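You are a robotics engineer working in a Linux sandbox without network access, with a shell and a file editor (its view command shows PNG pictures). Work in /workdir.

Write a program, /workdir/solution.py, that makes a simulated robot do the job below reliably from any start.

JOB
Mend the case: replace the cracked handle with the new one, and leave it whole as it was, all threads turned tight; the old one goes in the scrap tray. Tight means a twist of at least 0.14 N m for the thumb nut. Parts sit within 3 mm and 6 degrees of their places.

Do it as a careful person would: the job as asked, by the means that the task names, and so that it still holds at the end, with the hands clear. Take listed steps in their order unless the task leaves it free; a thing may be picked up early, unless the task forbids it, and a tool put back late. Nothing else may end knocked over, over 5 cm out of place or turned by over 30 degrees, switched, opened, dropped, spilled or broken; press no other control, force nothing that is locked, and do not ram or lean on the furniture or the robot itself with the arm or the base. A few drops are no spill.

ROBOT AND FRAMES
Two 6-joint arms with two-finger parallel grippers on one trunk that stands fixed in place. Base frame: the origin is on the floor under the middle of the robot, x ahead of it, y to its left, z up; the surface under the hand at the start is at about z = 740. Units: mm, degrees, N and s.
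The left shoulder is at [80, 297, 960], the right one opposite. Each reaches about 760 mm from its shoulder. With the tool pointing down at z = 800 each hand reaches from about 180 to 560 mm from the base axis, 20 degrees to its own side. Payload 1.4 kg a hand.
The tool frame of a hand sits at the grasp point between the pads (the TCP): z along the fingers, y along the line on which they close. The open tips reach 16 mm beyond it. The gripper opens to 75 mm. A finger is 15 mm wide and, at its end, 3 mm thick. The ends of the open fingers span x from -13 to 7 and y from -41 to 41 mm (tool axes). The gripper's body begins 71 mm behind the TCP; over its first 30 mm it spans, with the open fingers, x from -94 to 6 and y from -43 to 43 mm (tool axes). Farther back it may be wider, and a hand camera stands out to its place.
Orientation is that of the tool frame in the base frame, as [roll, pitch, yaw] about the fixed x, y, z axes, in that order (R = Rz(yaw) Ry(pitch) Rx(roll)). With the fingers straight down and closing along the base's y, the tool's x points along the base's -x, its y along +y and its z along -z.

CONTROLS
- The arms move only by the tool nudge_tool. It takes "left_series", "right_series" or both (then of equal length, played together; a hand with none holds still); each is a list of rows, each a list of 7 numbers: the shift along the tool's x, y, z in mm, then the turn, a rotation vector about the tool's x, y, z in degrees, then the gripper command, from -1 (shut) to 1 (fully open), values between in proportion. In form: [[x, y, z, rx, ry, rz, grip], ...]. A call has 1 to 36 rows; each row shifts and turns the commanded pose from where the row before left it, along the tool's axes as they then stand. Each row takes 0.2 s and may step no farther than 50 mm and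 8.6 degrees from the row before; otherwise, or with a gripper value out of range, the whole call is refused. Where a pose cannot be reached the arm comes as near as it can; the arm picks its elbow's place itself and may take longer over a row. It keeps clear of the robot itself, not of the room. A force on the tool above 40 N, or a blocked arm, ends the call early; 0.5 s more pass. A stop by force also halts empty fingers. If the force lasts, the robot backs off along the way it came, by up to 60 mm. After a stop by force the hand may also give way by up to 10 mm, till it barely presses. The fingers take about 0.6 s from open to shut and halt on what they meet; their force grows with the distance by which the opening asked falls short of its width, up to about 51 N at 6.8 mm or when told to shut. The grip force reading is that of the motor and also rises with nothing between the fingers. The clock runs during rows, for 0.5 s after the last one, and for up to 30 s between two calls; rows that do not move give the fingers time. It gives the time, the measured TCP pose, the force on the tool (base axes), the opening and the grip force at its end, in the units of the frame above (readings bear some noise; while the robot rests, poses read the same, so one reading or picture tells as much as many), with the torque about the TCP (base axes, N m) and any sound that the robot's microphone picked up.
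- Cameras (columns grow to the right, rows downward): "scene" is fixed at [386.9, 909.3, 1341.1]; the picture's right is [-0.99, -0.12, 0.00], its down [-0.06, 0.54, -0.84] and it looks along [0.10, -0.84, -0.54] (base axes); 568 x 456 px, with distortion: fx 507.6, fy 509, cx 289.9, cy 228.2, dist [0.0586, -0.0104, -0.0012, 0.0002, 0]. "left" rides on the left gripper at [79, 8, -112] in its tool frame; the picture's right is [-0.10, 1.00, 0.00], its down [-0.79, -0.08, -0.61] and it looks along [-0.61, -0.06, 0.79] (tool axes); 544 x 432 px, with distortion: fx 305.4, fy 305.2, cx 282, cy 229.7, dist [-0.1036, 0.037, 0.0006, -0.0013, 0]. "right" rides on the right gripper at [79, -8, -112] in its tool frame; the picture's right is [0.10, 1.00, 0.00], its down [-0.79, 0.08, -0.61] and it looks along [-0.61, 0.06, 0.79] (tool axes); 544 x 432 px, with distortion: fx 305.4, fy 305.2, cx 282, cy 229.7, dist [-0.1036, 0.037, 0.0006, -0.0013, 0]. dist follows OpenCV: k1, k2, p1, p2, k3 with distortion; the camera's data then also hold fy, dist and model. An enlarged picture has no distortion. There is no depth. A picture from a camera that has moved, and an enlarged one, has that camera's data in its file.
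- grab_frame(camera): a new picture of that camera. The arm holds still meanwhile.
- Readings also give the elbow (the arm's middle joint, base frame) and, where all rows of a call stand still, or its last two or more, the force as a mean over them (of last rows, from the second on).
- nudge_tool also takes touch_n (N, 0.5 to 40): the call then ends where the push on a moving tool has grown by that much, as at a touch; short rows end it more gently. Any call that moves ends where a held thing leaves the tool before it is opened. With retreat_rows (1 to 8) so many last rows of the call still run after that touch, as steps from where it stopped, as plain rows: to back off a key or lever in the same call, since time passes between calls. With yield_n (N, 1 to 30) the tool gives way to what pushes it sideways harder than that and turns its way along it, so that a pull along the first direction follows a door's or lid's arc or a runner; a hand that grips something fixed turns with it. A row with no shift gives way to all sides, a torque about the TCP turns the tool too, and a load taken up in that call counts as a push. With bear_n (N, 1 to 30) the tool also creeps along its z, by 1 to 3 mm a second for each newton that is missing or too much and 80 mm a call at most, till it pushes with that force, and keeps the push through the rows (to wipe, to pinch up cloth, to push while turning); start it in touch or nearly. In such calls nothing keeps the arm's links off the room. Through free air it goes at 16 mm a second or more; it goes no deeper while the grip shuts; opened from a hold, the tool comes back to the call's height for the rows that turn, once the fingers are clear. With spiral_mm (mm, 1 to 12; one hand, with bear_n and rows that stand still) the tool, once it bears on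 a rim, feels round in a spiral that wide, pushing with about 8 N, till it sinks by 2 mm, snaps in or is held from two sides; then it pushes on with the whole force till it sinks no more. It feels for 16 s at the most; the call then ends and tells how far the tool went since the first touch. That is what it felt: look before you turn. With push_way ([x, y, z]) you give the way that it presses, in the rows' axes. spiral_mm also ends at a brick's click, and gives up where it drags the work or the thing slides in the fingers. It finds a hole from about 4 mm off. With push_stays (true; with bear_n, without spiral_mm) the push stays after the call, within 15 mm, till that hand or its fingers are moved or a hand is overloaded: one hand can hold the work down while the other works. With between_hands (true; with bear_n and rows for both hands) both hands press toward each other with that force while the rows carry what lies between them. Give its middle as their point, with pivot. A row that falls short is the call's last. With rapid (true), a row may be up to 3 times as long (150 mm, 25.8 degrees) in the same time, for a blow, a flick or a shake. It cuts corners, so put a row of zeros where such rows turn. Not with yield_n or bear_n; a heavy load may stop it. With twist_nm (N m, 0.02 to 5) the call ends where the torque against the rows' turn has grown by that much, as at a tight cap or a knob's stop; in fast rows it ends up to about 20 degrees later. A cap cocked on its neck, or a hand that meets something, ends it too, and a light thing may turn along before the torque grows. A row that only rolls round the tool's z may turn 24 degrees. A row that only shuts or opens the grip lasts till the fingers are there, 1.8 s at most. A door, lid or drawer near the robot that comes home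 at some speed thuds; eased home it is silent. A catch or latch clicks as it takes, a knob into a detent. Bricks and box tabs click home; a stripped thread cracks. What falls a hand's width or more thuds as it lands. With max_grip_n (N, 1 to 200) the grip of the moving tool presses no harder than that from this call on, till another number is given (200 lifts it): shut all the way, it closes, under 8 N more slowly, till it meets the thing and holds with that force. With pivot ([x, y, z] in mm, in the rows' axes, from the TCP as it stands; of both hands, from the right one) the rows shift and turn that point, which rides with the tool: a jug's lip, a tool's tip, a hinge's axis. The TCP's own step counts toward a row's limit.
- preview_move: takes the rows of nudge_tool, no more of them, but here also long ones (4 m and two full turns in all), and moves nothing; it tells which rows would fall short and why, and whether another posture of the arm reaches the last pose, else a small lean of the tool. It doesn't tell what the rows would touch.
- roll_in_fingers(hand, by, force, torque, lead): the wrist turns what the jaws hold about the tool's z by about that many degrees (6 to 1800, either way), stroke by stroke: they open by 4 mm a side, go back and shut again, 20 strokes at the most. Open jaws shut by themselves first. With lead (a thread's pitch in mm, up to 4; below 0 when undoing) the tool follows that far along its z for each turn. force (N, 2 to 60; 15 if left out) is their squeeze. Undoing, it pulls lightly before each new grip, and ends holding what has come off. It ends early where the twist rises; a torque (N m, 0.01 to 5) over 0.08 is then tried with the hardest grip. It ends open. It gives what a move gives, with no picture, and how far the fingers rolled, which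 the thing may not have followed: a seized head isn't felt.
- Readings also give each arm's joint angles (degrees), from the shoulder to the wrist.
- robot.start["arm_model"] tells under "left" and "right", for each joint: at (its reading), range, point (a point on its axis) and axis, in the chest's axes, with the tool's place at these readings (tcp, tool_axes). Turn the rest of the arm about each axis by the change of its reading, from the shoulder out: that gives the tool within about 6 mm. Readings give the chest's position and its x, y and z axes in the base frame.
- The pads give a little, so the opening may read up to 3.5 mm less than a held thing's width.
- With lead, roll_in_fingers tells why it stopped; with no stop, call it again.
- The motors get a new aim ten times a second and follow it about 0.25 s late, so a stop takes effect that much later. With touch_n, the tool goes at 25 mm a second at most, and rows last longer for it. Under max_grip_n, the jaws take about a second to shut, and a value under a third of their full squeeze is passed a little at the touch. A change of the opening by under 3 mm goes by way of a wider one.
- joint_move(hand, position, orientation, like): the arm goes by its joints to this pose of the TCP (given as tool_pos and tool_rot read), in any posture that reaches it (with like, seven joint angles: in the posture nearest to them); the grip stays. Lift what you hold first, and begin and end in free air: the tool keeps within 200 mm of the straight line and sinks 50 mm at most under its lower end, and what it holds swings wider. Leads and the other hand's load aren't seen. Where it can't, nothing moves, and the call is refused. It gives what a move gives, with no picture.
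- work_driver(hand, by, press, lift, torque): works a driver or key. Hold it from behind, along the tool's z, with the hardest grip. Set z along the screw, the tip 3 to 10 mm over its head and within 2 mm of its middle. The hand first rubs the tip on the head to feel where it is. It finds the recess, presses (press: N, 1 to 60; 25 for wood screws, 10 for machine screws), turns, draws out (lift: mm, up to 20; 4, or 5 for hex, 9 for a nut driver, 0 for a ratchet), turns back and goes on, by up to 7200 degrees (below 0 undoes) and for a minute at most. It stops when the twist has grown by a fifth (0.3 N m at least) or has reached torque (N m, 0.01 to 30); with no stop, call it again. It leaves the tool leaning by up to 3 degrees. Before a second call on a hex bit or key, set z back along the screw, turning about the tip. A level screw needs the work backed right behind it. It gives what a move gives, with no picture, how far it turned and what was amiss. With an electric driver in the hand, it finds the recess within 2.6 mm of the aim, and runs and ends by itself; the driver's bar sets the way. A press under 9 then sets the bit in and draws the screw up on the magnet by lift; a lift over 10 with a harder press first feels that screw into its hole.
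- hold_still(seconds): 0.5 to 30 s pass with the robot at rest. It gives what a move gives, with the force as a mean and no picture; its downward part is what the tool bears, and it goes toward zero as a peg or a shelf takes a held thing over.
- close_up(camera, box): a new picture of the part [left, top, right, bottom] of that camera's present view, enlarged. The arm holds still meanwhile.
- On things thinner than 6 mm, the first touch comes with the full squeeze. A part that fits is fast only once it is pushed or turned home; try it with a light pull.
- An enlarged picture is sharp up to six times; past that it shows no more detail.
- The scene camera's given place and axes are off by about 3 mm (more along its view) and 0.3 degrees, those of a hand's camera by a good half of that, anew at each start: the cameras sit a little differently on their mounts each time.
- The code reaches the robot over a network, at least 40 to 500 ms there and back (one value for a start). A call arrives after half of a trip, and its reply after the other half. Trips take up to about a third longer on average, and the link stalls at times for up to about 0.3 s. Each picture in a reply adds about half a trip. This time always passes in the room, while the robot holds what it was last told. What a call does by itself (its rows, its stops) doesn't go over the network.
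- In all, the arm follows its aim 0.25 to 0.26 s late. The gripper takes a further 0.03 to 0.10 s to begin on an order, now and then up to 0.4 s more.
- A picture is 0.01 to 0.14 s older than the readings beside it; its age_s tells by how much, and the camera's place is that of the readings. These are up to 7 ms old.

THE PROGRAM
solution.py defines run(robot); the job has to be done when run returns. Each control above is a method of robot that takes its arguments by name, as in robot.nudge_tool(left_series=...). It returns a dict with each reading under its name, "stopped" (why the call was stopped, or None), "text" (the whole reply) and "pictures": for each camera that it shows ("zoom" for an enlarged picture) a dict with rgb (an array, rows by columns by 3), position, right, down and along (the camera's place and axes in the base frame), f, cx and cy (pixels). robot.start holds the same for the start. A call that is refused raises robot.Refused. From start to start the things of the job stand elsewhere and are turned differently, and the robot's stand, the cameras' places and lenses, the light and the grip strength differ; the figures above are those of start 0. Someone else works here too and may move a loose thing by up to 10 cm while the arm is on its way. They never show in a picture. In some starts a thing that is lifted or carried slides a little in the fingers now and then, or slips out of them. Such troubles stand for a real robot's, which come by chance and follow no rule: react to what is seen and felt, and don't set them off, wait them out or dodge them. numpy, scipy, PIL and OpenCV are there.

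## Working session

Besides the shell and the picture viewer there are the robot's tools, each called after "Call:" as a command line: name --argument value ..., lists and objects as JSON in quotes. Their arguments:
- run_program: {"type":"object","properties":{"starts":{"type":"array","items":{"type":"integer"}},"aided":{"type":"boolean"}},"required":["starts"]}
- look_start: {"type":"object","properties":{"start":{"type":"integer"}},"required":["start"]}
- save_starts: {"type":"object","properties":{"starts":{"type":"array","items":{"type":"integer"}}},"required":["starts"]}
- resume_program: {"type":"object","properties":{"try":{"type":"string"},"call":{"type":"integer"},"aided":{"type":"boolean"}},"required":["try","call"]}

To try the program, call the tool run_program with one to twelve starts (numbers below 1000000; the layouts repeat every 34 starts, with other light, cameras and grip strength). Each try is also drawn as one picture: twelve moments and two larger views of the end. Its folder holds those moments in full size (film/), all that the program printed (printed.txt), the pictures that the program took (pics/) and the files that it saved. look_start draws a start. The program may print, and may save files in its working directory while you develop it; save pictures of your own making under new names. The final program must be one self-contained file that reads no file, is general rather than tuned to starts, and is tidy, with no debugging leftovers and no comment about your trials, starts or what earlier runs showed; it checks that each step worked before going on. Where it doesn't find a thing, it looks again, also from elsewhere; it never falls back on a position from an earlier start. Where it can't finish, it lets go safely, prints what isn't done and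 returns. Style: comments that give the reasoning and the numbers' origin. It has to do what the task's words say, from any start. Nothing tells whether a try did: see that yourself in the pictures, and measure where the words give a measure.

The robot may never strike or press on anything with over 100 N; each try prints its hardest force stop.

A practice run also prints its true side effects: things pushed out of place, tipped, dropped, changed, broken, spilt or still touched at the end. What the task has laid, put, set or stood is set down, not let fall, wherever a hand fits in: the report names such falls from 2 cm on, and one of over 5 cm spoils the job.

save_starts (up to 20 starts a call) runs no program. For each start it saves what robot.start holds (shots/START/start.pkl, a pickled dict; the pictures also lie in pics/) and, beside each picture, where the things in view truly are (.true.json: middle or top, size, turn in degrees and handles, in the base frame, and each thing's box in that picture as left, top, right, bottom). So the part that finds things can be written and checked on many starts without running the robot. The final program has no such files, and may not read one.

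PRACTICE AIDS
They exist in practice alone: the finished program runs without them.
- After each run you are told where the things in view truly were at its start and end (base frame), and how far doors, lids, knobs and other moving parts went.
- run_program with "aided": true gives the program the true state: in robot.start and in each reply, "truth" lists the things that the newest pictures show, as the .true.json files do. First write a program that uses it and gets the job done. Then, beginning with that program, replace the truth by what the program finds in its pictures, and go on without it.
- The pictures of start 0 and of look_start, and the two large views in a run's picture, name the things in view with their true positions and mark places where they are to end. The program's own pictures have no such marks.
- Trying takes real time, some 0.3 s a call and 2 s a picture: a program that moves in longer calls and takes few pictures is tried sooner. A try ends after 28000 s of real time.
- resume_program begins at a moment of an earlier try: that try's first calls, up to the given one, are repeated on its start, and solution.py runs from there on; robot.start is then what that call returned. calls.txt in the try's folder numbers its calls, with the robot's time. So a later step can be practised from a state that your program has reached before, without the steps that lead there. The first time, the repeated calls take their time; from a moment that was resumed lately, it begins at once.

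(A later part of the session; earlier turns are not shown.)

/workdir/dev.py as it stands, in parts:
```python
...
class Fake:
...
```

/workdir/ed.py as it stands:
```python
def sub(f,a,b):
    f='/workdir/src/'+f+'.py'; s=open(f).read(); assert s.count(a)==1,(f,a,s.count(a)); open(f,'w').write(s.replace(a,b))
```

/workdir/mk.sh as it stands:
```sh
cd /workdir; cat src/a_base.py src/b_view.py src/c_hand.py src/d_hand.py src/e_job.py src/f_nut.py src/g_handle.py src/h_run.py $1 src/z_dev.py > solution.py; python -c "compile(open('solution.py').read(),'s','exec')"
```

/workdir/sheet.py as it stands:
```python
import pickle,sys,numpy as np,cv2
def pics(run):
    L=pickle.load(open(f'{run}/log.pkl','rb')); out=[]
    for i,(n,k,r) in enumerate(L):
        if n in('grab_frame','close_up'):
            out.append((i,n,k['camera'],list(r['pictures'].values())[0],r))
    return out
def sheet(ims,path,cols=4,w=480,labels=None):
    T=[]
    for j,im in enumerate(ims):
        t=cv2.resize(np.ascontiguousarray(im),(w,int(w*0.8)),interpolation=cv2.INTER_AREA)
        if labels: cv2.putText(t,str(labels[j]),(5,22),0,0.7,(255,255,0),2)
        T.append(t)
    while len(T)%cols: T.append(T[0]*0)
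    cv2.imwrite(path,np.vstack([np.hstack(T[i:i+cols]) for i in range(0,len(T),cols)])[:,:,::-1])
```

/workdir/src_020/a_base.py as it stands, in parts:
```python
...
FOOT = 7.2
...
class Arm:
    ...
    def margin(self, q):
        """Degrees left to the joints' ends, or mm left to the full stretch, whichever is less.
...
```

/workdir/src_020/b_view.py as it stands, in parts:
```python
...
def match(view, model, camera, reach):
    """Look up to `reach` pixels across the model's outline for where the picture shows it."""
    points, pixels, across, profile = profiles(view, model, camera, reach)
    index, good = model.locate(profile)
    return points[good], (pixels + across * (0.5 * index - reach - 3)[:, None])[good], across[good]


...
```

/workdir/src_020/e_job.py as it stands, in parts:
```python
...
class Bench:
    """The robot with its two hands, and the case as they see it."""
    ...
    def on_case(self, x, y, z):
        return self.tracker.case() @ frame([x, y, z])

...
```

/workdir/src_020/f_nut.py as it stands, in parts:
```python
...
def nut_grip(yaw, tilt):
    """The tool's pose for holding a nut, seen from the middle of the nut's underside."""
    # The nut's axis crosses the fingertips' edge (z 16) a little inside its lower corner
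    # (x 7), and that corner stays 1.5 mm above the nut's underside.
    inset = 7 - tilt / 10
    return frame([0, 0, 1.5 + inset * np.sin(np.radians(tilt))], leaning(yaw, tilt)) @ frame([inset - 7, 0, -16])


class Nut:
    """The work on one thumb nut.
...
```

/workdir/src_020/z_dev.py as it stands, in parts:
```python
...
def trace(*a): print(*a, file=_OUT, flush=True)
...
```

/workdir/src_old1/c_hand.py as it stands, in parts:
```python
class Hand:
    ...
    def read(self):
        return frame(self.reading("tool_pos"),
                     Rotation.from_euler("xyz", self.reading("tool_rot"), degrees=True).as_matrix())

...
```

```bash
cd /workdir && cat src/g_handle.py src/h_run.py src/z_dev.py
```

```text
# ---------------------------------------------------------------- the handles

def bar_grip(flip, pitch, roll):
    """The tool's pose on the middle of a handle's bar, in the handle's frame."""
    return frame([0, 0, BAR_Z], yawed(flip) @ rot([roll, 0, 0]) @ leaning(0, pitch)) @ frame([4, 0, -2])


class Handle:
    """The carrying of one handle, upright, from where it stands to where it belongs."""
    GAP = 34.0
    CARRY_Z = LID_Z + 26                      # its feet then clear the studs and the nuts on the lid
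    # The sides of the fingers at that gap, of the gripper's body and of the camera, in the tool's
    # frame: from x to x, half the width, z.  Pictures show the fingers 24 mm thick at their roots.
    HULL = np.array([(x, s * y, z) for first, last, y, z in (
        (7, -13, 21, 16), (7, -28, 23, -14), (7, -50, 32, -32), (7, -70, 42, -50), (6, -94, 43, -71),
        (6, -94, 43, -101), (100, 60, 30, -92)) for x in np.linspace(first, last, 5) for s in (1, -1)])
    GRIPS = sorted((np.hypot(pitch - 5, 1.3 * roll), flip, pitch, roll)
                   for flip in (0, 180) for pitch in range(-25, 46, 5) for roll in range(-35, 36, 5))

    def __init__(self, bench, name, finder):
        self.bench, self.name, self.finder = bench, name, finder
        self.place = None                     # where it was last known to be; None is on the studs
        self.hand = self.grip = None
        self.turn = frame()

    def find(self):
        """Look for the handle on the table near its last place, and on the lid if it may lie there."""
        bench, last = self.bench, self.stands()
        x, y, _ = apply(inv(bench.tracker.case()), last[:3, 3])
        hand = bench.left if y > -60 else bench.right
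        over_lid = abs(x) < WALL_X + 40 and abs(y) < WALL_Y + 40
        for level, looks in [(LID_Z + LID_TOP, 2), (TABLE_Z, 6)][not over_lid:]:
            self.place = bench.seek(hand, self.finder, frame([*last[:2, 3], level]), looks)
            if self.place is not None:
                return
        raise Trouble(f"the {self.name} was not found")

    def stands(self):
        return self.seat() if self.place is None else self.place

    def clear(self, tool):
        """Whether the gripper keeps 6 mm off the table, the tray's rim and the case with its nuts."""
        points = apply(tool, self.HULL)
        x, y, z = apply(inv(self.bench.tracker.case()), points).T
        in_case = (np.abs(x) < WALL_X + 14) & (np.abs(y) < WALL_Y + 8) & (z < np.where(np.abs(y) < 120, 20, 6))
        return not in_case.any() and points[self.HULL[:, 2] < 0, 2].min() > TABLE_Z + TRAY_FLOOR + 10

    def route(self, start, goal):
        """The handle's poses on its way: up, across while it turns, and down."""
        first, last = (raised(T, self.CARRY_Z - T[2, 3]) for T in (start, goal))
        d = difference(last, first)
        return [start] + [displaced(first, d * k) for k in (0, 0.25, 0.5, 0.75, 1)] + [goal]

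    def plan(self, start, goal, margin, steepest=np.inf):
        """Choose the hand and the most upright grip that reach all the way with this margin, if any does."""
        for _, flip, pitch, roll in takewhile(lambda grip: grip[0] <= steepest, self.GRIPS):
            grip = bar_grip(flip, pitch, roll)
            for hand in (self.bench.left, self.bench.right):
                if not self.clear(start @ grip) or hand.margin(start @ grip) < margin:
                    continue
                for turn in (frame(), frame(R=yawed(180))):
                    route = [T @ grip for T in self.route(start, goal @ turn)]
                    if self.clear(route[-1]) and all(hand.margin(T) > margin for T in route[::-1]):
                        self.hand, self.grip, self.turn = hand, grip, turn
                        trace(">> plan", self.name, hand.name, flip, pitch, roll)
                        return True
        return False

    def gripped(self):
        return 9 < self.hand.gap < 24

    def check_grip(self):
        self.place = self.pose()
        if not self.gripped():
            self.hand.grip(self.GAP)
            raise Lost(f"the {self.name} slipped out of the fingers")

    def look_again(self):
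        view = self.hand.look()
        if self.place is not None:
            place, share = refit_on_table(view, HANDLE, self.place, 6)
            trace(">> refit", place[:3, 3], heading(place), share)
            if share < 0.3:
                raise Lost(f"the {self.name} is no longer where it was seen")
            self.place = place
        return self.stands()

    def pick_up(self, goal, margin):
        """Take the handle by its bar, with a grip that will also do at the goal."""
        bench = self.bench
        for _ in range(4):
            planned = self.stands()
            if not (self.plan(planned, goal, margin) or self.plan(planned, goal, 1)):
                raise Lost(f"no hand can carry the {self.name} from where it was seen")
            hand = self.hand
            bench.prepare(hand)
            hand.opening = self.GAP
            bench.go(hand, raised(planned @ self.grip, max(60, LID_Z + 45 - planned[2, 3])))
            for height in (45, 0):
                start = self.look_again()
                if apart(start, planned) > 25:
                    break
                hand.fly(raised(start @ self.grip, height), mm=20)
                hand.land(raised(start @ self.grip, height), mm=(2.5, 2.5, 2 + height), tries=4)
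            else:
                hand.grip(0, max_grip_n=200)
                trace(">> took", hand.gap, truth(bench, "handle"))
                if self.gripped():
                    self.place, self.grip = start, inv(start) @ hand.pose
                    return
                hand.grip(self.GAP)
        raise Lost(f"the fingers did not get hold of the {self.name}")

    def pose(self):
        return self.hand.pose @ inv(self.grip)

    def measure_held(self, watcher=None, touching=False):
        """See how the handle hangs in the fingers, also through the other hand's camera."""
        self.check_grip()
        hand = self.hand
        views = [hand.look(touching)] + ([watcher.look()] if watcher else [])
        bar, expected = frame([0, 0, BAR_Z]), self.pose()

        def handle(d):
            return expected @ bar @ frame(d[:3], rot(d[3:6])) @ inv(bar)

        def cameras(d):
            # Looking along the lid, the carrying hand may not see where it is in that direction.
            own = shifted(views[0].pose, expected[:3, 0] * d[6])
            return [inv(handle(d)) @ pose for pose in [own] + [view.pose for view in views[1:]]]

        d, after, found = fit(views, HANDLE, cameras, np.diag([4, 2, 2, 4, 3, 2, 3 if watcher else 0.01]) ** 2.0,
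                              (20, 10, 4, 3), noise=0.6)
        trace(">> held", d, np.sqrt(np.diag(after)), len(found), [v.seams for v in views], truth(self.bench, "handle"))
        self.grip = inv(handle(d)) @ hand.pose
        for n, (v, c) in enumerate(zip(views, cameras(d))): keep(v, HANDLE, c)
        return len(found)

    def watch(self):
        """Bring the other hand to where its camera sees both studs from the front."""
        bench, watcher = self.bench, self.bench.other(self.hand)
        watcher.opening = OPEN
        facing = bench.tracker.case() @ frame(R=yawed(-35 * watcher.side))
        watcher.travel(watcher.within_reach(facing @ frame([-175, 0, 175], leaning(0, 30))))
        return watcher

    def holes(self):
        """Where the two holes' lower rims are, from the feet of their studs."""
        holes = apply(inv(self.bench.tracker.case()) @ self.pose(), [[STUD_Y, 0, 0], [-STUD_Y, 0, 0]])
        return holes - [[0, STUD_Y * np.sign(y), 0] for y in holes[:, 1]]

    def carry(self, goal):
        hand, route = self.hand, self.route(self.place, goal @ self.turn)
        hand.move(route[1] @ self.grip, mm=12)
        for _ in range(3):
            lack = self.CARRY_Z - self.pose()[2, 3]
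            if lack > 3:
                hand.shift([0, 0, lack])
        trace(">> lifted", hand.gap, truth(self.bench, "handle"))
        self.check_grip()
        hand.glide(*[T @ self.grip for T in route[2:-1]], mm=25, degrees=6)
        hand.retrim()
        trace(">> carried", hand.gap, truth(self.bench, "handle"))
        self.check_grip()

    def let_go(self):
        self.hand.shift([0, 0, 3])
        self.hand.grip(self.GAP)
        self.hand.shift([0, 0, 40], mm=15)

    def locate_tray(self):
        bench = self.bench
        tray = bench.seek(bench.right, find_tray, bench.on_case(-50, -245, TABLE_Z - LID_Z))
        if tray is None:
            raise Trouble("the scrap tray was not found")
        return tray

    @staticmethod
    def lies_in(tray, place):
        """Whether both ends of a handle are inside the tray's rim."""
        ends = apply(inv(tray) @ place, [[108, 0, 0], [-108, 0, 0]])
        return (np.abs(ends[:, :2]) < [135, 52]).all()

    def scrap(self):
        """Carry the handle to the tray and stand it there."""
        bench, tray = self.bench, self.locate_tray()
        if self.lies_in(tray, self.stands()):
            return
        self.pick_up(raised(tray, TRAY_FLOOR), 5)
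        self.carry(raised(tray, TRAY_FLOOR))
        hand = self.hand
        seen, share = refit_on_table(hand.look(), TRAY, tray, 8)
        trace(">> tray again", seen[:3, 3] - tray[:3, 3], share)
        if share > 0.2:
            tray = seen
        else:
            tray = self.locate_tray()
            self.turn = max((frame(), frame(R=yawed(180))), key=lambda turn: hand.margin(tray @ turn @ self.grip))
            bench.go(hand, raised(tray @ self.turn @ self.grip, 160))
        goal = raised(tray, TRAY_FLOOR) @ self.turn
        hand.fly(raised(goal, 40) @ self.grip, mm=20)
        hand.land(raised(goal, 40) @ self.grip, mm=(4, 4, 10))
        self.check_grip()
        hand.fly(raised(goal, 6) @ self.grip, mm=15)
        hand.lower(35)
        trace(">> down", self.pose()[:3, 3], truth(self.bench, "handle"))
        self.check_grip()
        self.let_go()
        hand.fly(raised(hand.pose, 60))
        place, share = refit_on_table(hand.look(), CRACKED_HANDLE, goal, 8)
        trace(">> in tray", (inv(goal) @ place)[:3, 3], share, truth(self.bench, "handle"))
        self.place = goal
        if share < 0.25 or not self.lies_in(tray, place):
            raise Lost(f"the {self.name} is not seen in the tray")

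    def draw_away(self):
        """Move a handle that stands on the table close to the case out to 90 mm from its wall."""
        case = self.bench.tracker.case()
        place = apply(inv(case), self.place[:3, 3])
        gaps = np.abs(place[:2]) - [WALL_X, WALL_Y]
        side = gaps.argmax()
        if 0 < gaps[side] < 75:
            way = case[:3, side] * np.sign(place[side]) * (90 - gaps[side])
            self.pick_up(shifted(self.place, way), 5)
            self.hand.shift([0, 0, 18])
            self.hand.shift(way)
            self.hand.lower(35)
            self.check_grip()
            self.let_go()
            self.find()

    def fit(self):
        """Carry the handle onto the studs, and see that it lies there."""
        margin = 14                           # a well bent arm moves more finely
        if not self.plan(self.place, self.seat(), margin, steepest=23):
            self.draw_away()                  # close to the case, the grips that would do have no room
        self.pick_up(self.seat(), margin)
        self.carry(self.seat())
        watcher = self.put_on_studs()
        self.let_go()
        place, share = refit_on_table(watcher.look(), HANDLE, self.seat(), 3)
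        trace(">> seated", difference(place, self.seat()), share, truth(self.bench, "handle"))
        self.place = self.seat()
        if share < 0.4 or apart(place, self.seat()) > 3:
            raise Lost(f"the {self.name} is not seen on the studs")

    def seat(self):
        return self.bench.tracker.case() @ frame(R=yawed(90))

    def put_on_studs(self):
        """Lower the handle's holes over both studs, which they take from about 1.5 mm off."""
        hand, watcher = self.hand, self.watch()

        def tool(height):
            return raised(self.seat() @ self.turn, height) @ self.grip

        for _ in range(5):
            self.measure_held(watcher)
            hand.glide(tool(STUD_TOP + 5), mm=6)
            self.measure_held(watcher)
            hand.land(tool(STUD_TOP + 3), mm=(0.8, 0.8, 2))
            trace(">> above", self.holes().ravel(), truth(self.bench, "handle"))
            pressed = 6                       # mm of command beyond the studs' ends; about 0.5 N each
            hand.shift([0, 0, STUD_TOP - pressed - self.holes()[:, 2].mean()], mm=3)
            for _ in range(8):
                self.measure_held(watcher, touching=True)
                heights, aside = self.holes()[:, 2], np.linalg.norm(self.holes()[:, :2], axis=1).max()
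                trace(">> pressed", pressed, self.holes().ravel(), truth(self.bench, "handle"))
                if aside > 3.5 and heights.min() < STUD_TOP - 3:
                    break                     # it has gone down beside a stud
                if heights.max() < 3:
                    return watcher
                # While it rests on the studs' ends, slide it toward its place; once there, press on.
                miss = difference(tool(0), hand.pose) * [1, 1, 0, 0, 0, 1]
                if aside < 2 or heights.max() < STUD_TOP - 3:
                    miss[2] = -np.clip(32 - pressed, 0, 7)
                    pressed -= miss[2]
                hand.play(hand.rows([displaced(hand.aim, miss)], 2, 1))
            hand.shift([0, 0, pressed + 6], mm=5)
        raise Trouble(f"the {self.name} does not go over the studs")


# ---------------------------------------------------------------- the job

def persist(step, look_for_it):
    """Do a step; where its thing goes astray, find that again and start the step anew."""
    for _ in range(5):
        try:
            if step() is not False:
                return
        except Lost as lost:
            print(f"{lost}; looking for it.")
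            trace("== LOST", lost)
            look_for_it()
    raise Trouble("five attempts failed")


def check_nuts(nuts):
    """Drawing one foot down may ease the other, so the nuts are tried in turn till one has not given."""
    for nut in nuts * 3:
        if nut.stayed_tight():
            return
    raise Trouble("the thumb nuts keep coming loose")


def run(robot):
    bench = Bench(robot)
    left, right = Nut(bench, 1), Nut(bench, -1)
    old, new = Handle(bench, "cracked handle", find_old_handle), Handle(bench, "new handle", find_new_handle)

    def fit_new_handle():
        new.place = bench.on_case(-30, 240, TABLE_Z - LID_Z)      # the search begins beside the case
        new.find()
        persist(new.fit, new.find)

    steps = [
        ("find the case", lambda: bench.survey(bench.left)),
        ("take off the left thumb nut", lambda: persist(left.take_off, lambda: left.find(right))),
        ("take off the right thumb nut", lambda: persist(right.take_off, lambda: right.find(left))),
        ("put the cracked handle in the scrap tray", lambda: persist(old.scrap, old.find)),
        ("set the new handle on the studs", fit_new_handle),
        ("screw on the left thumb nut", lambda: persist(left.put_on, lambda: left.find(right))),
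        ("screw on the right thumb nut", lambda: persist(right.put_on, lambda: right.find(left))),
        ("check that both thumb nuts are tight", lambda: check_nuts([left, right])),
    ]
    try:
        while steps:
            steps[0][1]()
            mark(bench, str(len(steps)), left, right, old, new)
            steps.pop(0)
        print("The case is mended.")
    except (Trouble, robot.Refused) as trouble:
        print(f"Stopped: {trouble}. Not done: {'; '.join(name for name, _ in steps)}.")
    try:
        bench.withdraw()
    except robot.Refused as refusal:
        print(f"The hands could not be taken away: {refusal}")

# ---------------- development logging ----------------
import pickle
np.set_printoptions(suppress=True, precision=2, linewidth=200)
LOG = []
_OUT = open('trace.txt', 'w')
def trace(*a): print(*a, file=_OUT, flush=True)
_STD = ('clock', 'left_', 'right_', 'chest', 'left joints', 'right joints')
class Spy:
    def __init__(s, robot):
        s.robot = robot; s.start = robot.start; s.Refused = robot.Refused; s.last = dict(robot.start); s.h = 'left'
        LOG.append(('start', {}, robot.start))
    def __getattr__(s, name):
        def f(**k):
            try: r = getattr(s.robot, name)(**k)
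            except s.robot.Refused as e:
                trace(name, 'REFUSED', e); raise
            s.last.update(r); L = dict(s.last)
            if 'pictures' in L: L['pictures'] = {a: {c: d for c, d in b.items() if c != 'rgb' or name in ('close_up', 'grab_frame')} for a, b in L['pictures'].items()}
            LOG.append((name, k, L))
            extra = [l for l in r['text'].split('\n') if not l.startswith(_STD)]
            if name not in ('grab_frame', 'close_up'):
                h = s.h = k.get('hand') or ('left' if 'left_series' in k else 'right' if 'right_series' in k else s.h)
                trace(f'#{len(LOG)-1}', name[:6], h[0], {a: b for a, b in k.items() if 'series' not in a and a != 'hand'} or '', 't', L['clock'], L[h + '_tool_pos'], L[h + '_tool_rot'], 'F', L[h + '_ft_force'], 'M', L[h + '_moment'][2], 'gap', L[h + '_finger_gap'], L[h + '_finger_force'], r['stopped'] or '', extra or '')
            else: trace(f'#{len(LOG)-1} pic', k['camera'][0])
            return r
        return f
_run = run
def run(robot):
    try: _run(Spy(robot))
    finally:
        pickle.dump(LOG, open("log.pkl", "wb"))
def truth(b, *names):
    names = names or ('nut',)
    return [(t['name'][:2], t['centre'], t['yaw'], t['tilt']) for t in b.readings.get('truth', []) if any(n in t['name'] for n in names) and 'centre' in t]
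def _plain(o): return {k: (('hand', v.name) if isinstance(v, Hand) else v) for k, v in vars(o).items() if isinstance(v, (Hand, np.ndarray, np.generic, dict, list, tuple, float, int, str, bool, type(None))) and k not in ('arms', 'readings', 'part', 'left', 'right')}
def mark(b, name, *more):
    trace('== mark', name, 'call', len(LOG) - 1)
    pickle.dump([_plain(o) for o in (b, b.tracker, b.left, b.right) + more], open(f'state_{name}.pkl', 'wb'))
def restore(b, run, name, *more):
    for o, d in zip((b, b.tracker, b.left, b.right) + more, pickle.load(open(f'/workdir/runs/{run}/state_{name}.pkl', 'rb'))):
        vars(o).update({k: getattr(b, v[1]) if isinstance(v, tuple) and v[:1] == ('hand',) else v for k, v in d.items()})
def resume(robot, run):
    now = robot.start; robot.start = pickle.load(open(f'/workdir/runs/{run}/log.pkl', 'rb'))[0][2]
    b = Bench(robot); b.readings.update(now); b.left.refresh(); b.right.refresh(); return b
def keep(v, model, cam):
    im = cv2.resize((255 * (v.rgb / 255) ** .7).astype(np.uint8), None, fx=2, fy=2, interpolation=cv2.INTER_CUBIC)
    for p in (v.project(model.outline(cam[:3, 3], 2)[0], cam) + .5) * 2 - .5:
        if np.abs(p).max() < 5000: cv2.circle(im, tuple(int(round(c * 16)) for c in p), 20, (0, 255, 255), -1, cv2.LINE_AA, 4)
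    keep.n = getattr(keep, 'n', 0) + 1
    cv2.imwrite(f'k{len(LOG)-1:03d}_{keep.n}.jpg', im[:, :, ::-1])
```

```bash
cd /workdir && cat tr.sh; cp -r src src_020; cp solution.py sol_020.py; grep -n -E '>>|==' runs/020_start71/trace.txt | grep -v -E 'undo|screw|pull|over|nut' | cut -c1-170 | head -60
```

```text
# usage: tr.sh run from-pattern nlines
sed -E "s/np.(int|float)64//g; s/ nudge_//; s/  +/ /g" runs/$1/trace.txt | awk -v p="$2" '$0~p{f=1} f' | grep -v ' pic ' | head -${3:-50} | cut -c1-${4:-210}
7:== mark 8 call 5
111:>> parked [-41.2  101.53   0.8 ] []
112:== mark 7 call 71
218:>> parked [-42.   -98.94   0.78] []
219:== mark 6 call 138
225:>> seek find_tray [ 413.84 -245.32  740.  ] 0.3190772999411267 0.8390804597701149
226:>> plan cracked handle right 0 15 -5
235:>> took 14.6 []
238:>> lifted 14.6 []
240:>> carried 14.6 []
243:>> tray again [-0.2  -0.26  0.  ] 0.5595238095238095
249:>> down [ 414.38 -244.92  743.43] []
256:>> in tray [-1.34  1.8   0.  ] 0.5445544554455446 []
257:== mark 5 call 162
263:>> seek find_new_handle [390.3  185.22 740.  ] 7.323196372412288 1.0
264:>> plan new handle left 0 5 -10
268:>> refit [389.76 184.9  740.  ] 7.257440836127381 0.7184466019417476
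272:>> refit [389.29 185.02 740.  ] 7.134799692327653 0.494949494949495
275:>> took 14.7 []
290:>> seek find_new_handle [391.64 228.71 740.  ] 7.399228586410695 1.0
291:>> plan new handle left 0 10 5
295:>> refit [391.35 227.99 740.  ] 7.374410047768152 0.6764705882352942
299:>> refit [391.35 227.99 740.  ] 7.374410047768152 0.0
300:== LOST the new handle is no longer where it was seen
305:>> seek find_new_handle [476.06 188.66 740.  ] 8.46626153532542 1.0
306:>> plan new handle left 0 5 -10
310:>> refit [475.46 188.16 740.  ] 8.531165979213139 0.6407766990291263
314:>> refit [475.   188.93 740.  ] 8.492332234973405 0.6262626262626263
317:>> took 14.6 []
332:>> seek find_new_handle [476.46 230.84 740.  ] 8.837406648094658 1.0
333:>> plan new handle left 0 10 5
337:>> refit [476.57 230.33 740.  ] 8.84760489318948 0.7184466019417476
341:>> refit [475.69 230.05 740.  ] 8.845281004140773 0.73
344:>> took 15.1 []
347:>> lifted 15.1 []
349:>> carried 15.1 []
355:>> held [ 1.45 -0.69 -0.72 -0.54 -0.53 -0.17  0.39] [0.3  0.22 0.2  0.37 0.13 0.1  0.45] 81 [np.int64(1), np.int64(2)] []
361:>> held [-0.7  -1.35 -0.9   1.96  0.27 -0.03 -1.05] [0.29 0.11 0.22 0.23 0.14 0.08 0.45] 91 [np.int64(1), np.int64(2)] []
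368:>> above [ 0.79  0.42 17.29  0.98  0.42 16.37] []
374:>> held [ 1.93  0.06  1.31  0.22  0.14 -0.01  1.27] [0.3  0.13 0.22 0.23 0.11 0.08 0.5 ] 83 [np.int64(1), np.int64(2)] []
375:>> pressed 6 [-1.17 -0.02  5.08 -0.01 -0.02  5.39] []
381:>> held [-0.27  0.01  0.01  0.05 -0.05  0.03  1.02] [0.3  0.12 0.21 0.22 0.1  0.07 0.46] 91 [np.int64(1), np.int64(2)] []
382:>> pressed 13.0 [-0.51  0.15  1.1  -0.43  0.15  1.13] []
388:>> seated [-1.08  0.04  0.    0.    0.    0.48] 0.8879310344827587 []
389:== mark 4 call 242
497:>> tighten True 7.946301118646049 0.6044874055218585 18.5 []
500:== mark 3 call 317
610:>> tighten True 6.396293021445643 0.11694309516627754 18.7 []
613:== mark 2 call 394
633:>> tighten True 8.994934452800884 0.3966276143441805 18.2 []
636:== mark 1 call 410
```

```bash
cd /workdir && grep -n -B6 -A6 -i 'force on\|above 40\|stopped by force\|force limit' runs/020_start116/trace.txt | cut -c1-260 | head -40; for r in runs/020_*; do echo $r $(grep -c 'seams NONE' $r/trace.txt) $(grep -c TIPPED $r/trace.txt) $(grep -c '>> over' $r/trace.txt) $(grep -c '>> above' $r/trace.txt) $(grep -c '>> tighten' $r/trace.txt) $(grep -c '>> seek' $r/trace.txt) $(grep -c 'out of reach' $r/trace.txt); done
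```

```text
629-#392 pic r
630-   nut [  -0.03 -100.15   11.83] [-0.03 -0.15  0.01 -0.17] 34
631-#393 nudge_ r  t 654.4 [533.5, 22.4, 894.3] [-167.1, 32.0, -66.5] F [-6.9, -3.3, -1.9] M -0.01 gap 33.7 0.0  
632-#394 pic r
633-   seams 38 True [0, 0, 0, 38] 0 [524.57 106.95  -0.18] [ -4.58  -2.4  -12.57  -1.22   0.87   0.29]
634-   TIPPED 1.0
635:#395 nudge_ r  t 655.6 [525.1, 18.1, 871.1] [-171.1, 31.7, -68.5] F [6.2, 4.0, 1.0] M -0.01 gap 33.6 0.4 stopped in row 2 (right hand): the force on the tool passed its limit at 40 N (the readings are from after the stop); the commanded pose is now the mea
636-   TIPPED 1.0
637-#396 nudge_ r  t 657.1 [530.6, 20.2, 894.9] [-167.7, 32.1, -66.8] F [8.0, 3.8, 1.7] M -0.04 gap 33.6 0.0  ['stops so far: 1, the hardest at 40 N']
638-#397 nudge_ r {'rapid': True, 'twist_nm': 0.2, 'max_grip_n': 33} t 661.2 [511.7, 24.7, 896.4] [175.1, 31.6, 154.8] F [-8.6, -10.2, -4.4] M 0.11 gap 18.6 28.3  ['stops so far: 1, the hardest at 40 N']
639->> screw 11.826653875827319 True 0.0025050143247311823 18.6 []
640-#398 nudge_ r {'rapid': True} t 664.5 [532.9, 24.4, 915.5] [-167.8, 32.7, -71.2] F [-4.1, -2.5, -0.6] M -0.01 gap 34.2 0.4  ["right hand out of reach, approached as far as the arm can: row 12 (row 12: the arm can't take that pose from this posture; short b
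641-   TIPPED 3.0
runs/020_start106 0 0 2 1 4 2 0
runs/020_start110 1 0 2 1 3 2 0
runs/020_start111 1 0 2 1 3 3 2
runs/020_start113 0 0 2 1 3 2 0
runs/020_start115 0 3 2 2 3 2 0
runs/020_start116 5 27 2 1 3 2 1
runs/020_start118 1 36 2 1 4 2 2
runs/020_start119 0 1 2 1 3 2 0
runs/020_start120 1 1 2 1 4 2 0
runs/020_start121 0 0 2 1 3 2 2
runs/020_start37 0 0 2 1 3 3 2
runs/020_start71 0 0 2 1 3 5 2
```

View /workdir/runs/020_start71/film.png

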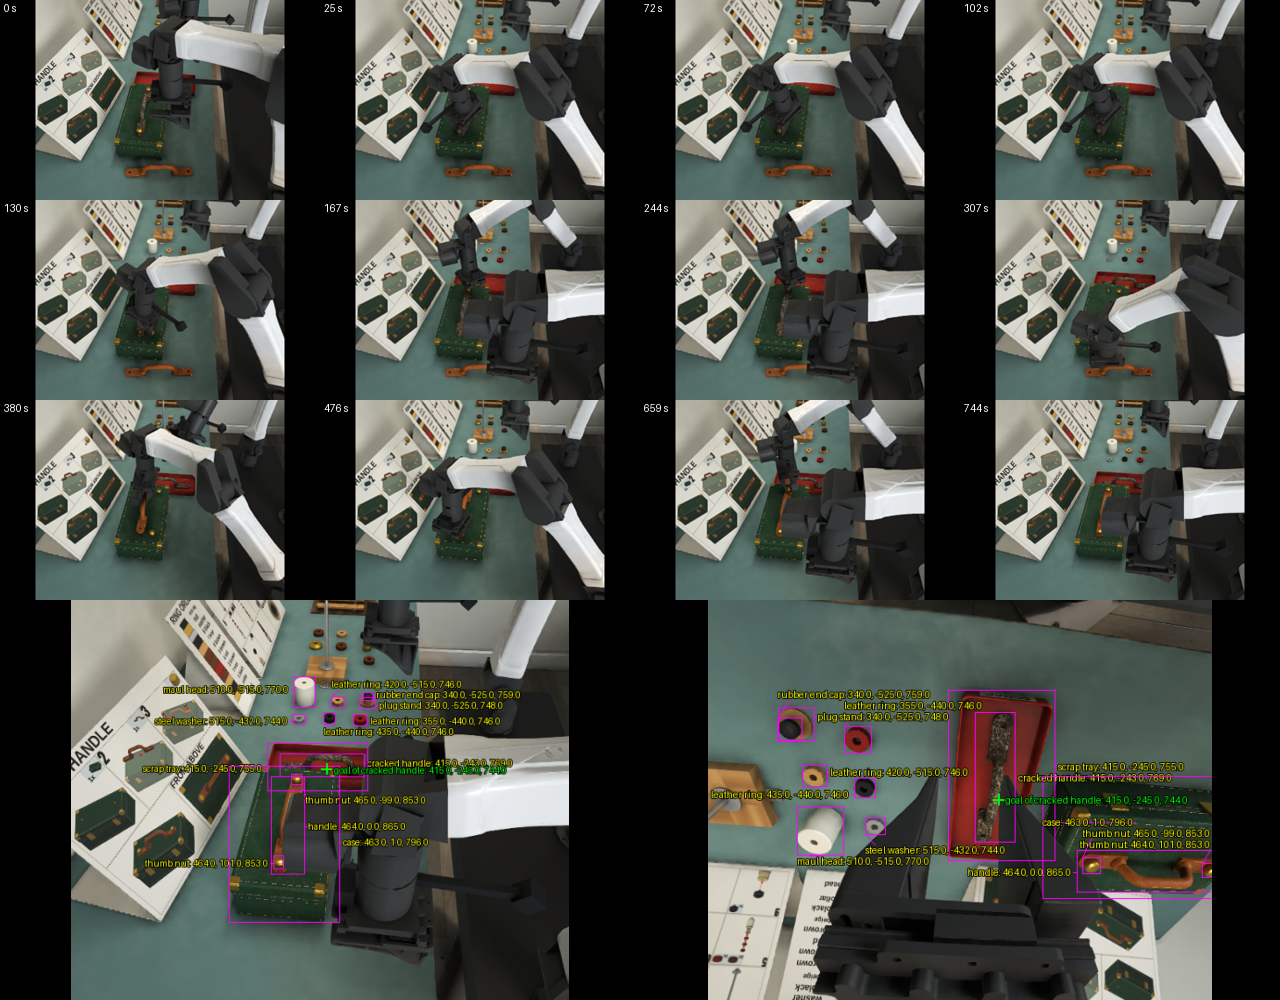

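```bash
cd /workdir && sed -n 590,680p runs/020_start116/trace.txt | grep -v ' pic ' | sed -E "s/np.(int|float)64//g; s/ nudge_//; s/  +/ /g" | cut -c1-230; grep '>> plan' runs/020_start116/trace.txt
```

```text
 seams NONE [39, 32, 32, 31]
 TIPPED 1.5
#373 r t 630.6 [526.4, 22.4, 900.2] [-168.2, 32.3, -67.0] F [5.8, 3.3, -0.2] M 0.06 gap 34.1 0.2 
 TIPPED 1.5
#374 r t 631.5 [524.3, 20.1, 896.4] [-169.2, 32.0, -67.4] F [-1.2, -0.7, -2.0] M -0.01 gap 34.1 0.0 
 seams 40 True [40, 40, 40, 38] 0 [521.23 105.41 -0.29] [-3.29 -1.12 -4.8 -0.41 -0.42 0.35]
 nut [ -0.11 -100.03 12.17] [-0.11 -0.03 -0.19 0.02] 30
 TIPPED 2.0
#377 r t 633.1 [521.2, 15.5, 906.8] [-169.3, 31.7, -67.7] F [8.3, 4.7, 1.4] M -0.05 gap 34.1 0.1 
 TIPPED 1.5
#378 r t 634.1 [525.6, 16.9, 914.6] [-167.5, 32.1, -66.8] F [-4.2, -2.0, -1.0] M 0.01 gap 34.1 0.0 
 TIPPED 2.0
#379 r t 635.2 [525.6, 16.9, 907.5] [-168.2, 32.1, -67.1] F [-3.9, -1.9, -1.3] M -0.04 gap 34.1 0.1 
 TIPPED 1.0
#380 r t 636.6 [525.3, 16.0, 892.7] [-169.6, 31.8, -67.9] F [-10.6, -4.6, -1.0] M -0.04 gap 34.1 0.1 
 seams 44 True [0, 44, 44, 44] 0 [522.21 105.86 -0.3 ] [-3.9 -1.78 -7.98 -0.95 0.5 0.3 ]
 TIPPED 0.5
#382 r t 638.0 [523.1, 17.1, 881.6] [-170.9, 31.6, -68.4] F [8.8, 4.6, 0.0] M 0.01 gap 34.1 0.0 
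#383 r t 639.3 [530.8, 20.0, 892.6] [-168.2, 31.9, -67.1] F [8.8, 5.0, 0.5] M 0.01 gap 34.1 0.1 
 TIPPED 0.5
#384 r t 640.4 [523.0, 17.5, 885.8] [-170.5, 31.6, -68.2] F [10.0, 4.4, 1.2] M 0.03 gap 34.1 0.1 
 TIPPED 0.5
#385 r t 641.5 [529.0, 18.9, 891.5] [-168.6, 32.0, -67.4] F [5.7, 3.2, 1.0] M 0.03 gap 34.1 0.0 
#386 r {'rapid': True, 'twist_nm': 0.2, 'max_grip_n': 33} t 645.5 [507.5, 19.9, 889.7] [177.0, 31.1, 155.7] F [-9.1, -7.7, 0.1] M 0.08 gap 18.3 28.9 
>> screw 12.173350117831198 True 0.002827761646331121 18.3 []
 TIPPED 3.0
 TIPPED 3.0
#387 r {'rapid': True} t 648.9 [527.1, 23.3, 905.8] [-166.9, 32.3, -66.1] F [-8.4, -4.0, -1.1] M -0.02 gap 33.7 0.5 
 seams NONE [36, 35, 41, 34]
 TIPPED 2.0
#389 r t 651.2 [518.6, 17.8, 903.0] [-170.1, 32.1, -67.9] F [4.6, 2.0, -0.3] M -0.02 gap 33.7 0.0 
 TIPPED 2.5
#390 r t 652.3 [523.9, 17.6, 909.2] [-168.2, 32.0, -67.0] F [5.9, 3.9, 0.5] M 0.02 gap 33.7 0.2 
 seams 46 True [46, 48, 48, 48] 0 [522.41 105.83 -0.34] [-0.77 0.16 -3.99 -0.36 -0.25 0.28]
 nut [ -0.03 -100.15 11.83] [-0.03 -0.15 0.01 -0.17] 34
#393 r t 654.4 [533.5, 22.4, 894.3] [-167.1, 32.0, -66.5] F [-6.9, -3.3, -1.9] M -0.01 gap 33.7 0.0 
 seams 38 True [0, 0, 0, 38] 0 [524.57 106.95 -0.18] [ -4.58 -2.4 -12.57 -1.22 0.87 0.29]
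 TIPPED 1.0
#395 r t 655.6 [525.1, 18.1, 871.1] [-171.1, 31.7, -68.5] F [6.2, 4.0, 1.0] M -0.01 gap 33.6 0.4 stopped in row 2 (right hand): the force on the tool passed its limit at 40 N (the readings are from after the stop); the commanded p
 TIPPED 1.0
#396 r t 657.1 [530.6, 20.2, 894.9] [-167.7, 32.1, -66.8] F [8.0, 3.8, 1.7] M -0.04 gap 33.6 0.0 ['stops so far: 1, the hardest at 40 N']
#397 r {'rapid': True, 'twist_nm': 0.2, 'max_grip_n': 33} t 661.2 [511.7, 24.7, 896.4] [175.1, 31.6, 154.8] F [-8.6, -10.2, -4.4] M 0.11 gap 18.6 28.3 ['stops so far: 1, the hardest at 40 N']
>> screw 11.826653875827319 True 0.0025050143247311823 18.6 []
#398 r {'rapid': True} t 664.5 [532.9, 24.4, 915.5] [-167.8, 32.7, -71.2] F [-4.1, -2.5, -0.6] M -0.01 gap 34.2 0.4 ["right hand out of reach, approached as far as the arm can: row 12 (row 12: the arm can't take that pose from thi
 TIPPED 3.0
#399 r t 665.8 [524.9, 18.1, 899.9] [-170.7, 32.4, -72.7] F [0.7, 0.3, -1.7] M 0.02 gap 34.1 0.0 ['stops so far: 1, the hardest at 40 N']
 TIPPED 3.5
#400 r t 666.7 [522.4, 15.8, 899.8] [-169.7, 32.2, -68.0] F [4.9, 3.0, 1.3] M -0.05 gap 34.1 0.0 ['stops so far: 1, the hardest at 40 N']
 seams 45 True [45, 47, 47, 46] 0 [523.56 105.88 -0.37] [ 1.02 0.97 -3.54 -0.41 -0.29 0.15]
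 nut [ -0.11 -100.06 11.39] [-0.11 -0.06 -0.08 -0.03] 33
 TIPPED 1.5
#403 r t 668.4 [522.4, 15.1, 903.0] [-169.0, 32.1, -67.3] F [2.3, 1.2, 0.7] M -0.05 gap 34.1 0.0 ['stops so far: 1, the hardest at 40 N']
#404 r t 669.9 [525.7, 17.3, 890.8] [-169.6, 32.0, -67.5] F [-8.4, -4.2, -1.3] M 0.03 gap 34.1 0.0 ['stops so far: 1, the hardest at 40 N']
 seams 39 True [0, 0, 0, 39] 0 [525.45 107.21 -0.23] [ -3.34 -2.35 -13.19 -1.34 1.35 0.17]
 TIPPED 1.0
#406 r t 671.3 [523.7, 15.2, 877.9] [-171.5, 31.7, -68.8] F [9.2, 4.2, 0.7] M -0.07 gap 34.1 0.1 ['stops so far: 1, the hardest at 40 N']
>> plan right thumb nut right (30, (-16.313654861989882), 110)
 TIPPED 1.5
#407 r t 673.5 [484.8, -11.2, 936.5] [-175.4, 31.0, -70.7] F [3.2, 1.7, 2.2] M -0.01 gap 34.1 0.0 ['stops so far: 1, the hardest at 40 N']
#408 r t 676.0 [521.7, 16.7, 960.9] [-176.9, 37.2, -136.8] F [4.8, 2.5, 1.5] M 0.07 gap 34.1 0.0 ['stops so far: 1, the hardest at 40 N']
 seams 45 True [0, 45, 44, 43] 0 [513.78 102.63 -0.41] [ 0.27 0.06 -0.55 -0.04 -0. -0.02]
#410 r t 678.4 [515.6, 13.6, 909.7] [-170.1, 32.4, -78.5] F [-9.7, -3.9, -2.4] M -0.08 gap 34.1 0.0 ['stops so far: 1, the hardest at 40 N']
 seams 45 True [45, 47, 45, 45] 0 [513.94 102.52 -0.44] [-0.59 0.86 0.07 -0.14 -0.27 0.15]
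 nut [ -0.24 -100.03 11.67] [-0.24 -0.03 0.21 -0.03] 27
#413 r t 680.0 [515.6, 13.3, 907.4] [-170.6, 32.3, -78.8] F [0.5, -0.2, 0.1] M -0.01 gap 34.1 0.1 ['stops so far: 1, the hardest at 40 N']
#414 r t 681.3 [514.6, 12.2, 882.0] [-171.6, 32.3, -79.4] F [1.0, 0.7, -0.3] M -0.04 gap 34.1 0.0 ['stops so far: 1, the hardest at 40 N']
 seams 41 True [41, 41, 43, 43] 0 [514.23 102.46 -0.48] [-0.54 0.26 0.23 -0.1 -0.15 0.15]
#416 r {'rapid': True, 'twist_nm': 0.2, 'max_grip_n': 33} t 685.7 [502.7, 19.5, 881.3] [176.2, 32.9, 164.2] F [-5.9, -5.5, 0.4] M 0.06 gap 18.7 30.2 ['stops so far: 1, the hardest at 40 N']
>> screw 11.67222734972043 True -0.0012366210130230891 18.7 []
#417 r {'rapid': True} t 688.8 [516.1, 14.9, 886.2] [-170.4, 32.7, -78.9] F [-4.9, -2.4, -1.0] M -0.02 gap 33.9 0.2 ['stops so far: 1, the hardest at 40 N']
 seams 40 True [40, 40, 40, 40] 0 [514.32 102.16 -0.48] [-0.18 0.84 0.11 -0.26 -0.28 0.02]
#419 r t 690.1 [515.5, 13.1, 886.2] [-171.0, 32.5, -78.9] F [-2.8, -0.9, -0.1] M -0.02 gap 33.9 0.0 ['stops so far: 1, the hardest at 40 N']
#420 r t 691.2 [514.6, 11.4, 880.7] [-171.6, 32.6, -79.3] F [3.1, 2.1, 0.7] M -0.02 gap 33.9 0.0 ['stops so far: 1, the hardest at 40 N']
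#421 r t 692.2 [515.6, 12.0, 883.6] [-171.3, 32.7, -79.1] F [-1.3, -0.9, 0.5] M -0.01 gap 33.9 0.0 ['stops so far: 1, the hardest at 40 N']
#422 r {'rapid': True, 'twist_nm': 0.2, 'max_grip_n': 33} t 696.4 [501.5, 19.8, 881.8] [176.1, 32.5, 164.5] F [-8.5, -8.8, -3.3] M 0.08 gap 18.9 28.9 ['stops so far: 1, the hardest at 40 N']
>> screw 11.366293937744228 True 0.0004640831167919983 18.9 []
>> plan left thumb nut left (10, np.float64(-112.73019288493397), 200)
>> plan right thumb nut right (30, np.float64(-16.082800279017704), 100)
>> plan cracked handle right 0 40 -5
>> plan new handle left 0 15 5
>> plan new handle left 0 15 5
>> plan left thumb nut left (10, np.float64(-111.55243119074089), 200)
>> plan right thumb nut right (30, np.float64(-25.948500245732085), 130)
>> plan right thumb nut right (30, np.float64(-16.313654861989882), 110)
>> plan left thumb nut left (10, np.float64(-111.54098489731997), 200)
```

```bash
cd /workdir && cat t22.py | head -40; cat > t50.py <<'E'
import pickle,glob,re,numpy as np
np.set_printoptions(suppress=True,precision=1,linewidth=200)
rows=[]
for r in sorted(glob.glob('runs/020_*')):
    L=pickle.load(open(r+'/log.pkl','rb'))
    T=open(r+'/trace.txt').read().split('\n')
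    for i,l in enumerate(T):
        m=re.match(r'#(\d+) pic (\w)',l)
        if m and T[i+1].startswith('   seams'):
            k=int(m.group(1)); h='left' if m.group(2)=='l' else 'right'
            q=L[k][2][h+'_joint angles'][3]
            if 'NONE' in T[i+1]: rows.append((q,np.nan,np.nan)); continue
            p=np.array(T[i+1].split('[')[-1].strip(']').split(),float)
            rows.append((q,np.linalg.norm(p[:3]),p[2]))
rows=np.array(rows)
for a in list(range(14,60,3))+[60]:
    s=rows[(rows[:,0]>=a)&(rows[:,0]<(a+3 if a<60 else 200))]
    if len(s): print(a,len(s),'none',np.isnan(s[:,1]).sum(),'mean',np.nanmean(s[:,1]).round(1),'max',np.nanmax(s[:,1]).round(1))
L=pickle.load(open('runs/020_start116/log.pkl','rb'))
for k in (374,380,393,404,410,414,417): print(k,L[k][2]['right_joint angles'])
E
python t50.py
```

```text
from dev import *
import glob,time
def T(n,name):
    for c in ('scene','left','right'):
        for t in json.load(open(f'shots/{n}/pics/000_{c}.true.json'))['things']:
            if t['name']==name: return t
done=set()
for n in range(34):
    st=pickle.load(open(f'shots/{n}/start.pkl','rb'))
    b=Bench(Fake(st)); c=T(n,'cracked handle')['centre']; h=T(n,'handle')
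    b.tracker.x[:3]=c[0],c[1],0
    out=[]; t0=time.time()
    if tuple(c) not in done:
        done.add(tuple(c))
        for s in (1,-1):
            N=Nut(b,s)
            try: N.plan(); out.append((N.hand.name[0],N.tilt,N.span))
            except Trouble: out.append(None)
        H=Handle(b,'o',None); TR.clear()
        try: H.plan(H.seat(),frame([c[0]-50,c[1]-245,744]),5); out.append(TR[-1][2:])
        except Trouble: out.append(None)
    H=Handle(b,'n',None); TR.clear()
    try: H.plan(frame([*h['centre'][:2],740],yawed(h['yaw'])),H.seat(),14); r=TR[-1][2:]
    except Trouble: r=None
    print(n,c[:2],h['centre'][:2],h['yaw'],r,out,round(time.time()-t0,1))
26 14 none 1 mean 5.4 max 13.8
29 14 none 1 mean 3.2 max 9.1
32 15 none 1 mean 2.8 max 5.0
35 10 none 0 mean 1.4 max 2.8
38 17 none 1 mean 1.4 max 2.5
41 40 none 0 mean 1.3 max 11.7
44 17 none 0 mean 0.6 max 2.2
47 11 none 0 mean 0.6 max 1.0
50 25 none 0 mean 0.7 max 1.6
53 25 none 0 mean 0.7 max 1.9
56 70 none 0 mean 0.5 max 2.3
59 81 none 0 mean 0.6 max 2.0
60 986 none 5 mean 0.5 max 4.7
374 [30.0, 63.7, 0.0, 28.1, 71.3, 60.5, -75.0]
380 [29.7, 63.4, 0.0, 29.4, 70.8, 60.7, -75.1]
393 [29.8, 64.7, 0.0, 27.1, 69.6, 60.7, -75.1]
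404 [29.7, 64.4, 0.0, 28.0, 71.4, 60.4, -75.5]
410 [30.5, 52.3, 0.0, 47.2, 58.5, 63.7, -62.9]
414 [30.4, 53.3, 0.0, 51.4, 54.6, 63.3, -62.9]
417 [30.6, 52.5, 0.0, 52.2, 53.3, 63.5, -62.4]
```

```bash
cd /workdir && cat > t51.py <<'E'
from dev import *
st=pickle.load(open(f'shots/14/start.pkl','rb'))
b=Bench(Fake(st))
for cx,cy,side in ((515,100,-1),(519,102,-1),(515,50,-1),(465,100,-1),(515,150,-1),(465,-50,1)):
  b.tracker.x[:3]=cx,cy,0
  N=Nut(b,side)
  for hand in (b.left,b.right):
    x, y = b.on_case(*N.stud)[:2, 3] - hand.arm.points[0, :2]
    ahead = np.degrees(np.arctan2(y, x))
    o=[]
    for tilt in (10,15,20,25,30,35):
        m=np.array([hand.margin(*[b.on_case(0, N.stud[1], z) @ nut_grip(ahead+yaw,tilt) for z in (FOOT, FOOT + 20)]) for yaw in range(-100,101,10)])
        o.append((tilt,[int(10*max((m>k).sum()-1,0)) for k in (3,7,11)]))
    print(cx,cy,side,hand.name,o)
E
python t51.py; grep -h '>> plan.*nut' runs/0{19,20}*/trace.txt | sed -E 's/np.float64\([^)]*\)//' | sort | uniq -c
```

```text
515 100 -1 left [(10, [0, 0, 0]), (15, [0, 0, 0]), (20, [0, 0, 0]), (25, [80, 80, 60]), (30, [100, 100, 100]), (35, [120, 120, 100])]
515 100 -1 right [(10, [0, 0, 0]), (15, [0, 0, 0]), (20, [0, 0, 0]), (25, [80, 80, 60]), (30, [100, 100, 100]), (35, [120, 120, 100])]
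519 102 -1 left [(10, [0, 0, 0]), (15, [0, 0, 0]), (20, [0, 0, 0]), (25, [80, 60, 60]), (30, [100, 100, 100]), (35, [120, 120, 100])]
519 102 -1 right [(10, [0, 0, 0]), (15, [0, 0, 0]), (20, [0, 0, 0]), (25, [80, 60, 60]), (30, [100, 100, 80]), (35, [120, 100, 100])]
515 50 -1 left [(10, [0, 0, 0]), (15, [0, 0, 0]), (20, [0, 0, 0]), (25, [0, 0, 0]), (30, [60, 60, 40]), (35, [80, 80, 80])]
515 50 -1 right [(10, [0, 0, 0]), (15, [40, 0, 0]), (20, [120, 100, 100]), (25, [140, 120, 120]), (30, [140, 140, 120]), (35, [140, 140, 140])]
465 100 -1 left [(10, [0, 0, 0]), (15, [140, 120, 100]), (20, [160, 140, 120]), (25, [160, 140, 140]), (30, [160, 140, 140]), (35, [160, 140, 140])]
465 100 -1 right [(10, [0, 0, 0]), (15, [140, 120, 100]), (20, [160, 140, 120]), (25, [160, 140, 140]), (30, [160, 140, 140]), (35, [160, 140, 140])]
515 150 -1 left [(10, [0, 0, 0]), (15, [40, 0, 0]), (20, [120, 100, 100]), (25, [140, 120, 120]), (30, [140, 140, 120]), (35, [140, 140, 140])]
515 150 -1 right [(10, [0, 0, 0]), (15, [0, 0, 0]), (20, [0, 0, 0]), (25, [0, 0, 0]), (30, [60, 60, 40]), (35, [80, 80, 80])]
465 -50 1 left [(10, [200, 180, 140]), (15, [200, 180, 160]), (20, [180, 180, 160]), (25, [180, 160, 160]), (30, [180, 160, 160]), (35, [160, 160, 160])]
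465 -50 1 right [(10, [0, 0, 0]), (15, [0, 0, 0]), (20, [60, 40, 20]), (25, [100, 100, 80]), (30, [120, 120, 100]), (35, [120, 120, 120])]
      1 >> plan left thumb nut left (10, , 150)
      1 >> plan left thumb nut left (10, , 170)
      1 >> plan left thumb nut left (10, , 180)
     64 >> plan left thumb nut left (10, , 200)
      4 >> plan right thumb nut left (10, , 200)
      3 >> plan right thumb nut left (30, , 110)
      2 >> plan right thumb nut left (30, , 120)
      1 >> plan right thumb nut right (10, , 180)
     30 >> plan right thumb nut right (10, , 200)
      1 >> plan right thumb nut right (15, , 140)
      3 >> plan right thumb nut right (20, , 160)
      1 >> plan right thumb nut right (25, , 140)
      2 >> plan right thumb nut right (30, , 100)
      1 >> plan right thumb nut right (30, , 110)
      1 >> plan right thumb nut right (30, , 120)
      1 >> plan right thumb nut right (30, , 130)
```

```bash
cd /workdir && python - <<'E'
from ed import sub
sub('f_nut', "for z in (FOOT, FOOT + 20)]) > 3", "for z in (FOOT, FOOT + 20)]) > 9")
E
sh mk.sh; grep -n "FOOT + 20)\]) > 9" solution.py
```

```text
921:                    return hand.margin(*[bench.on_case(0, self.stud[1], z) @ grip for z in (FOOT, FOOT + 20)]) > 9
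```

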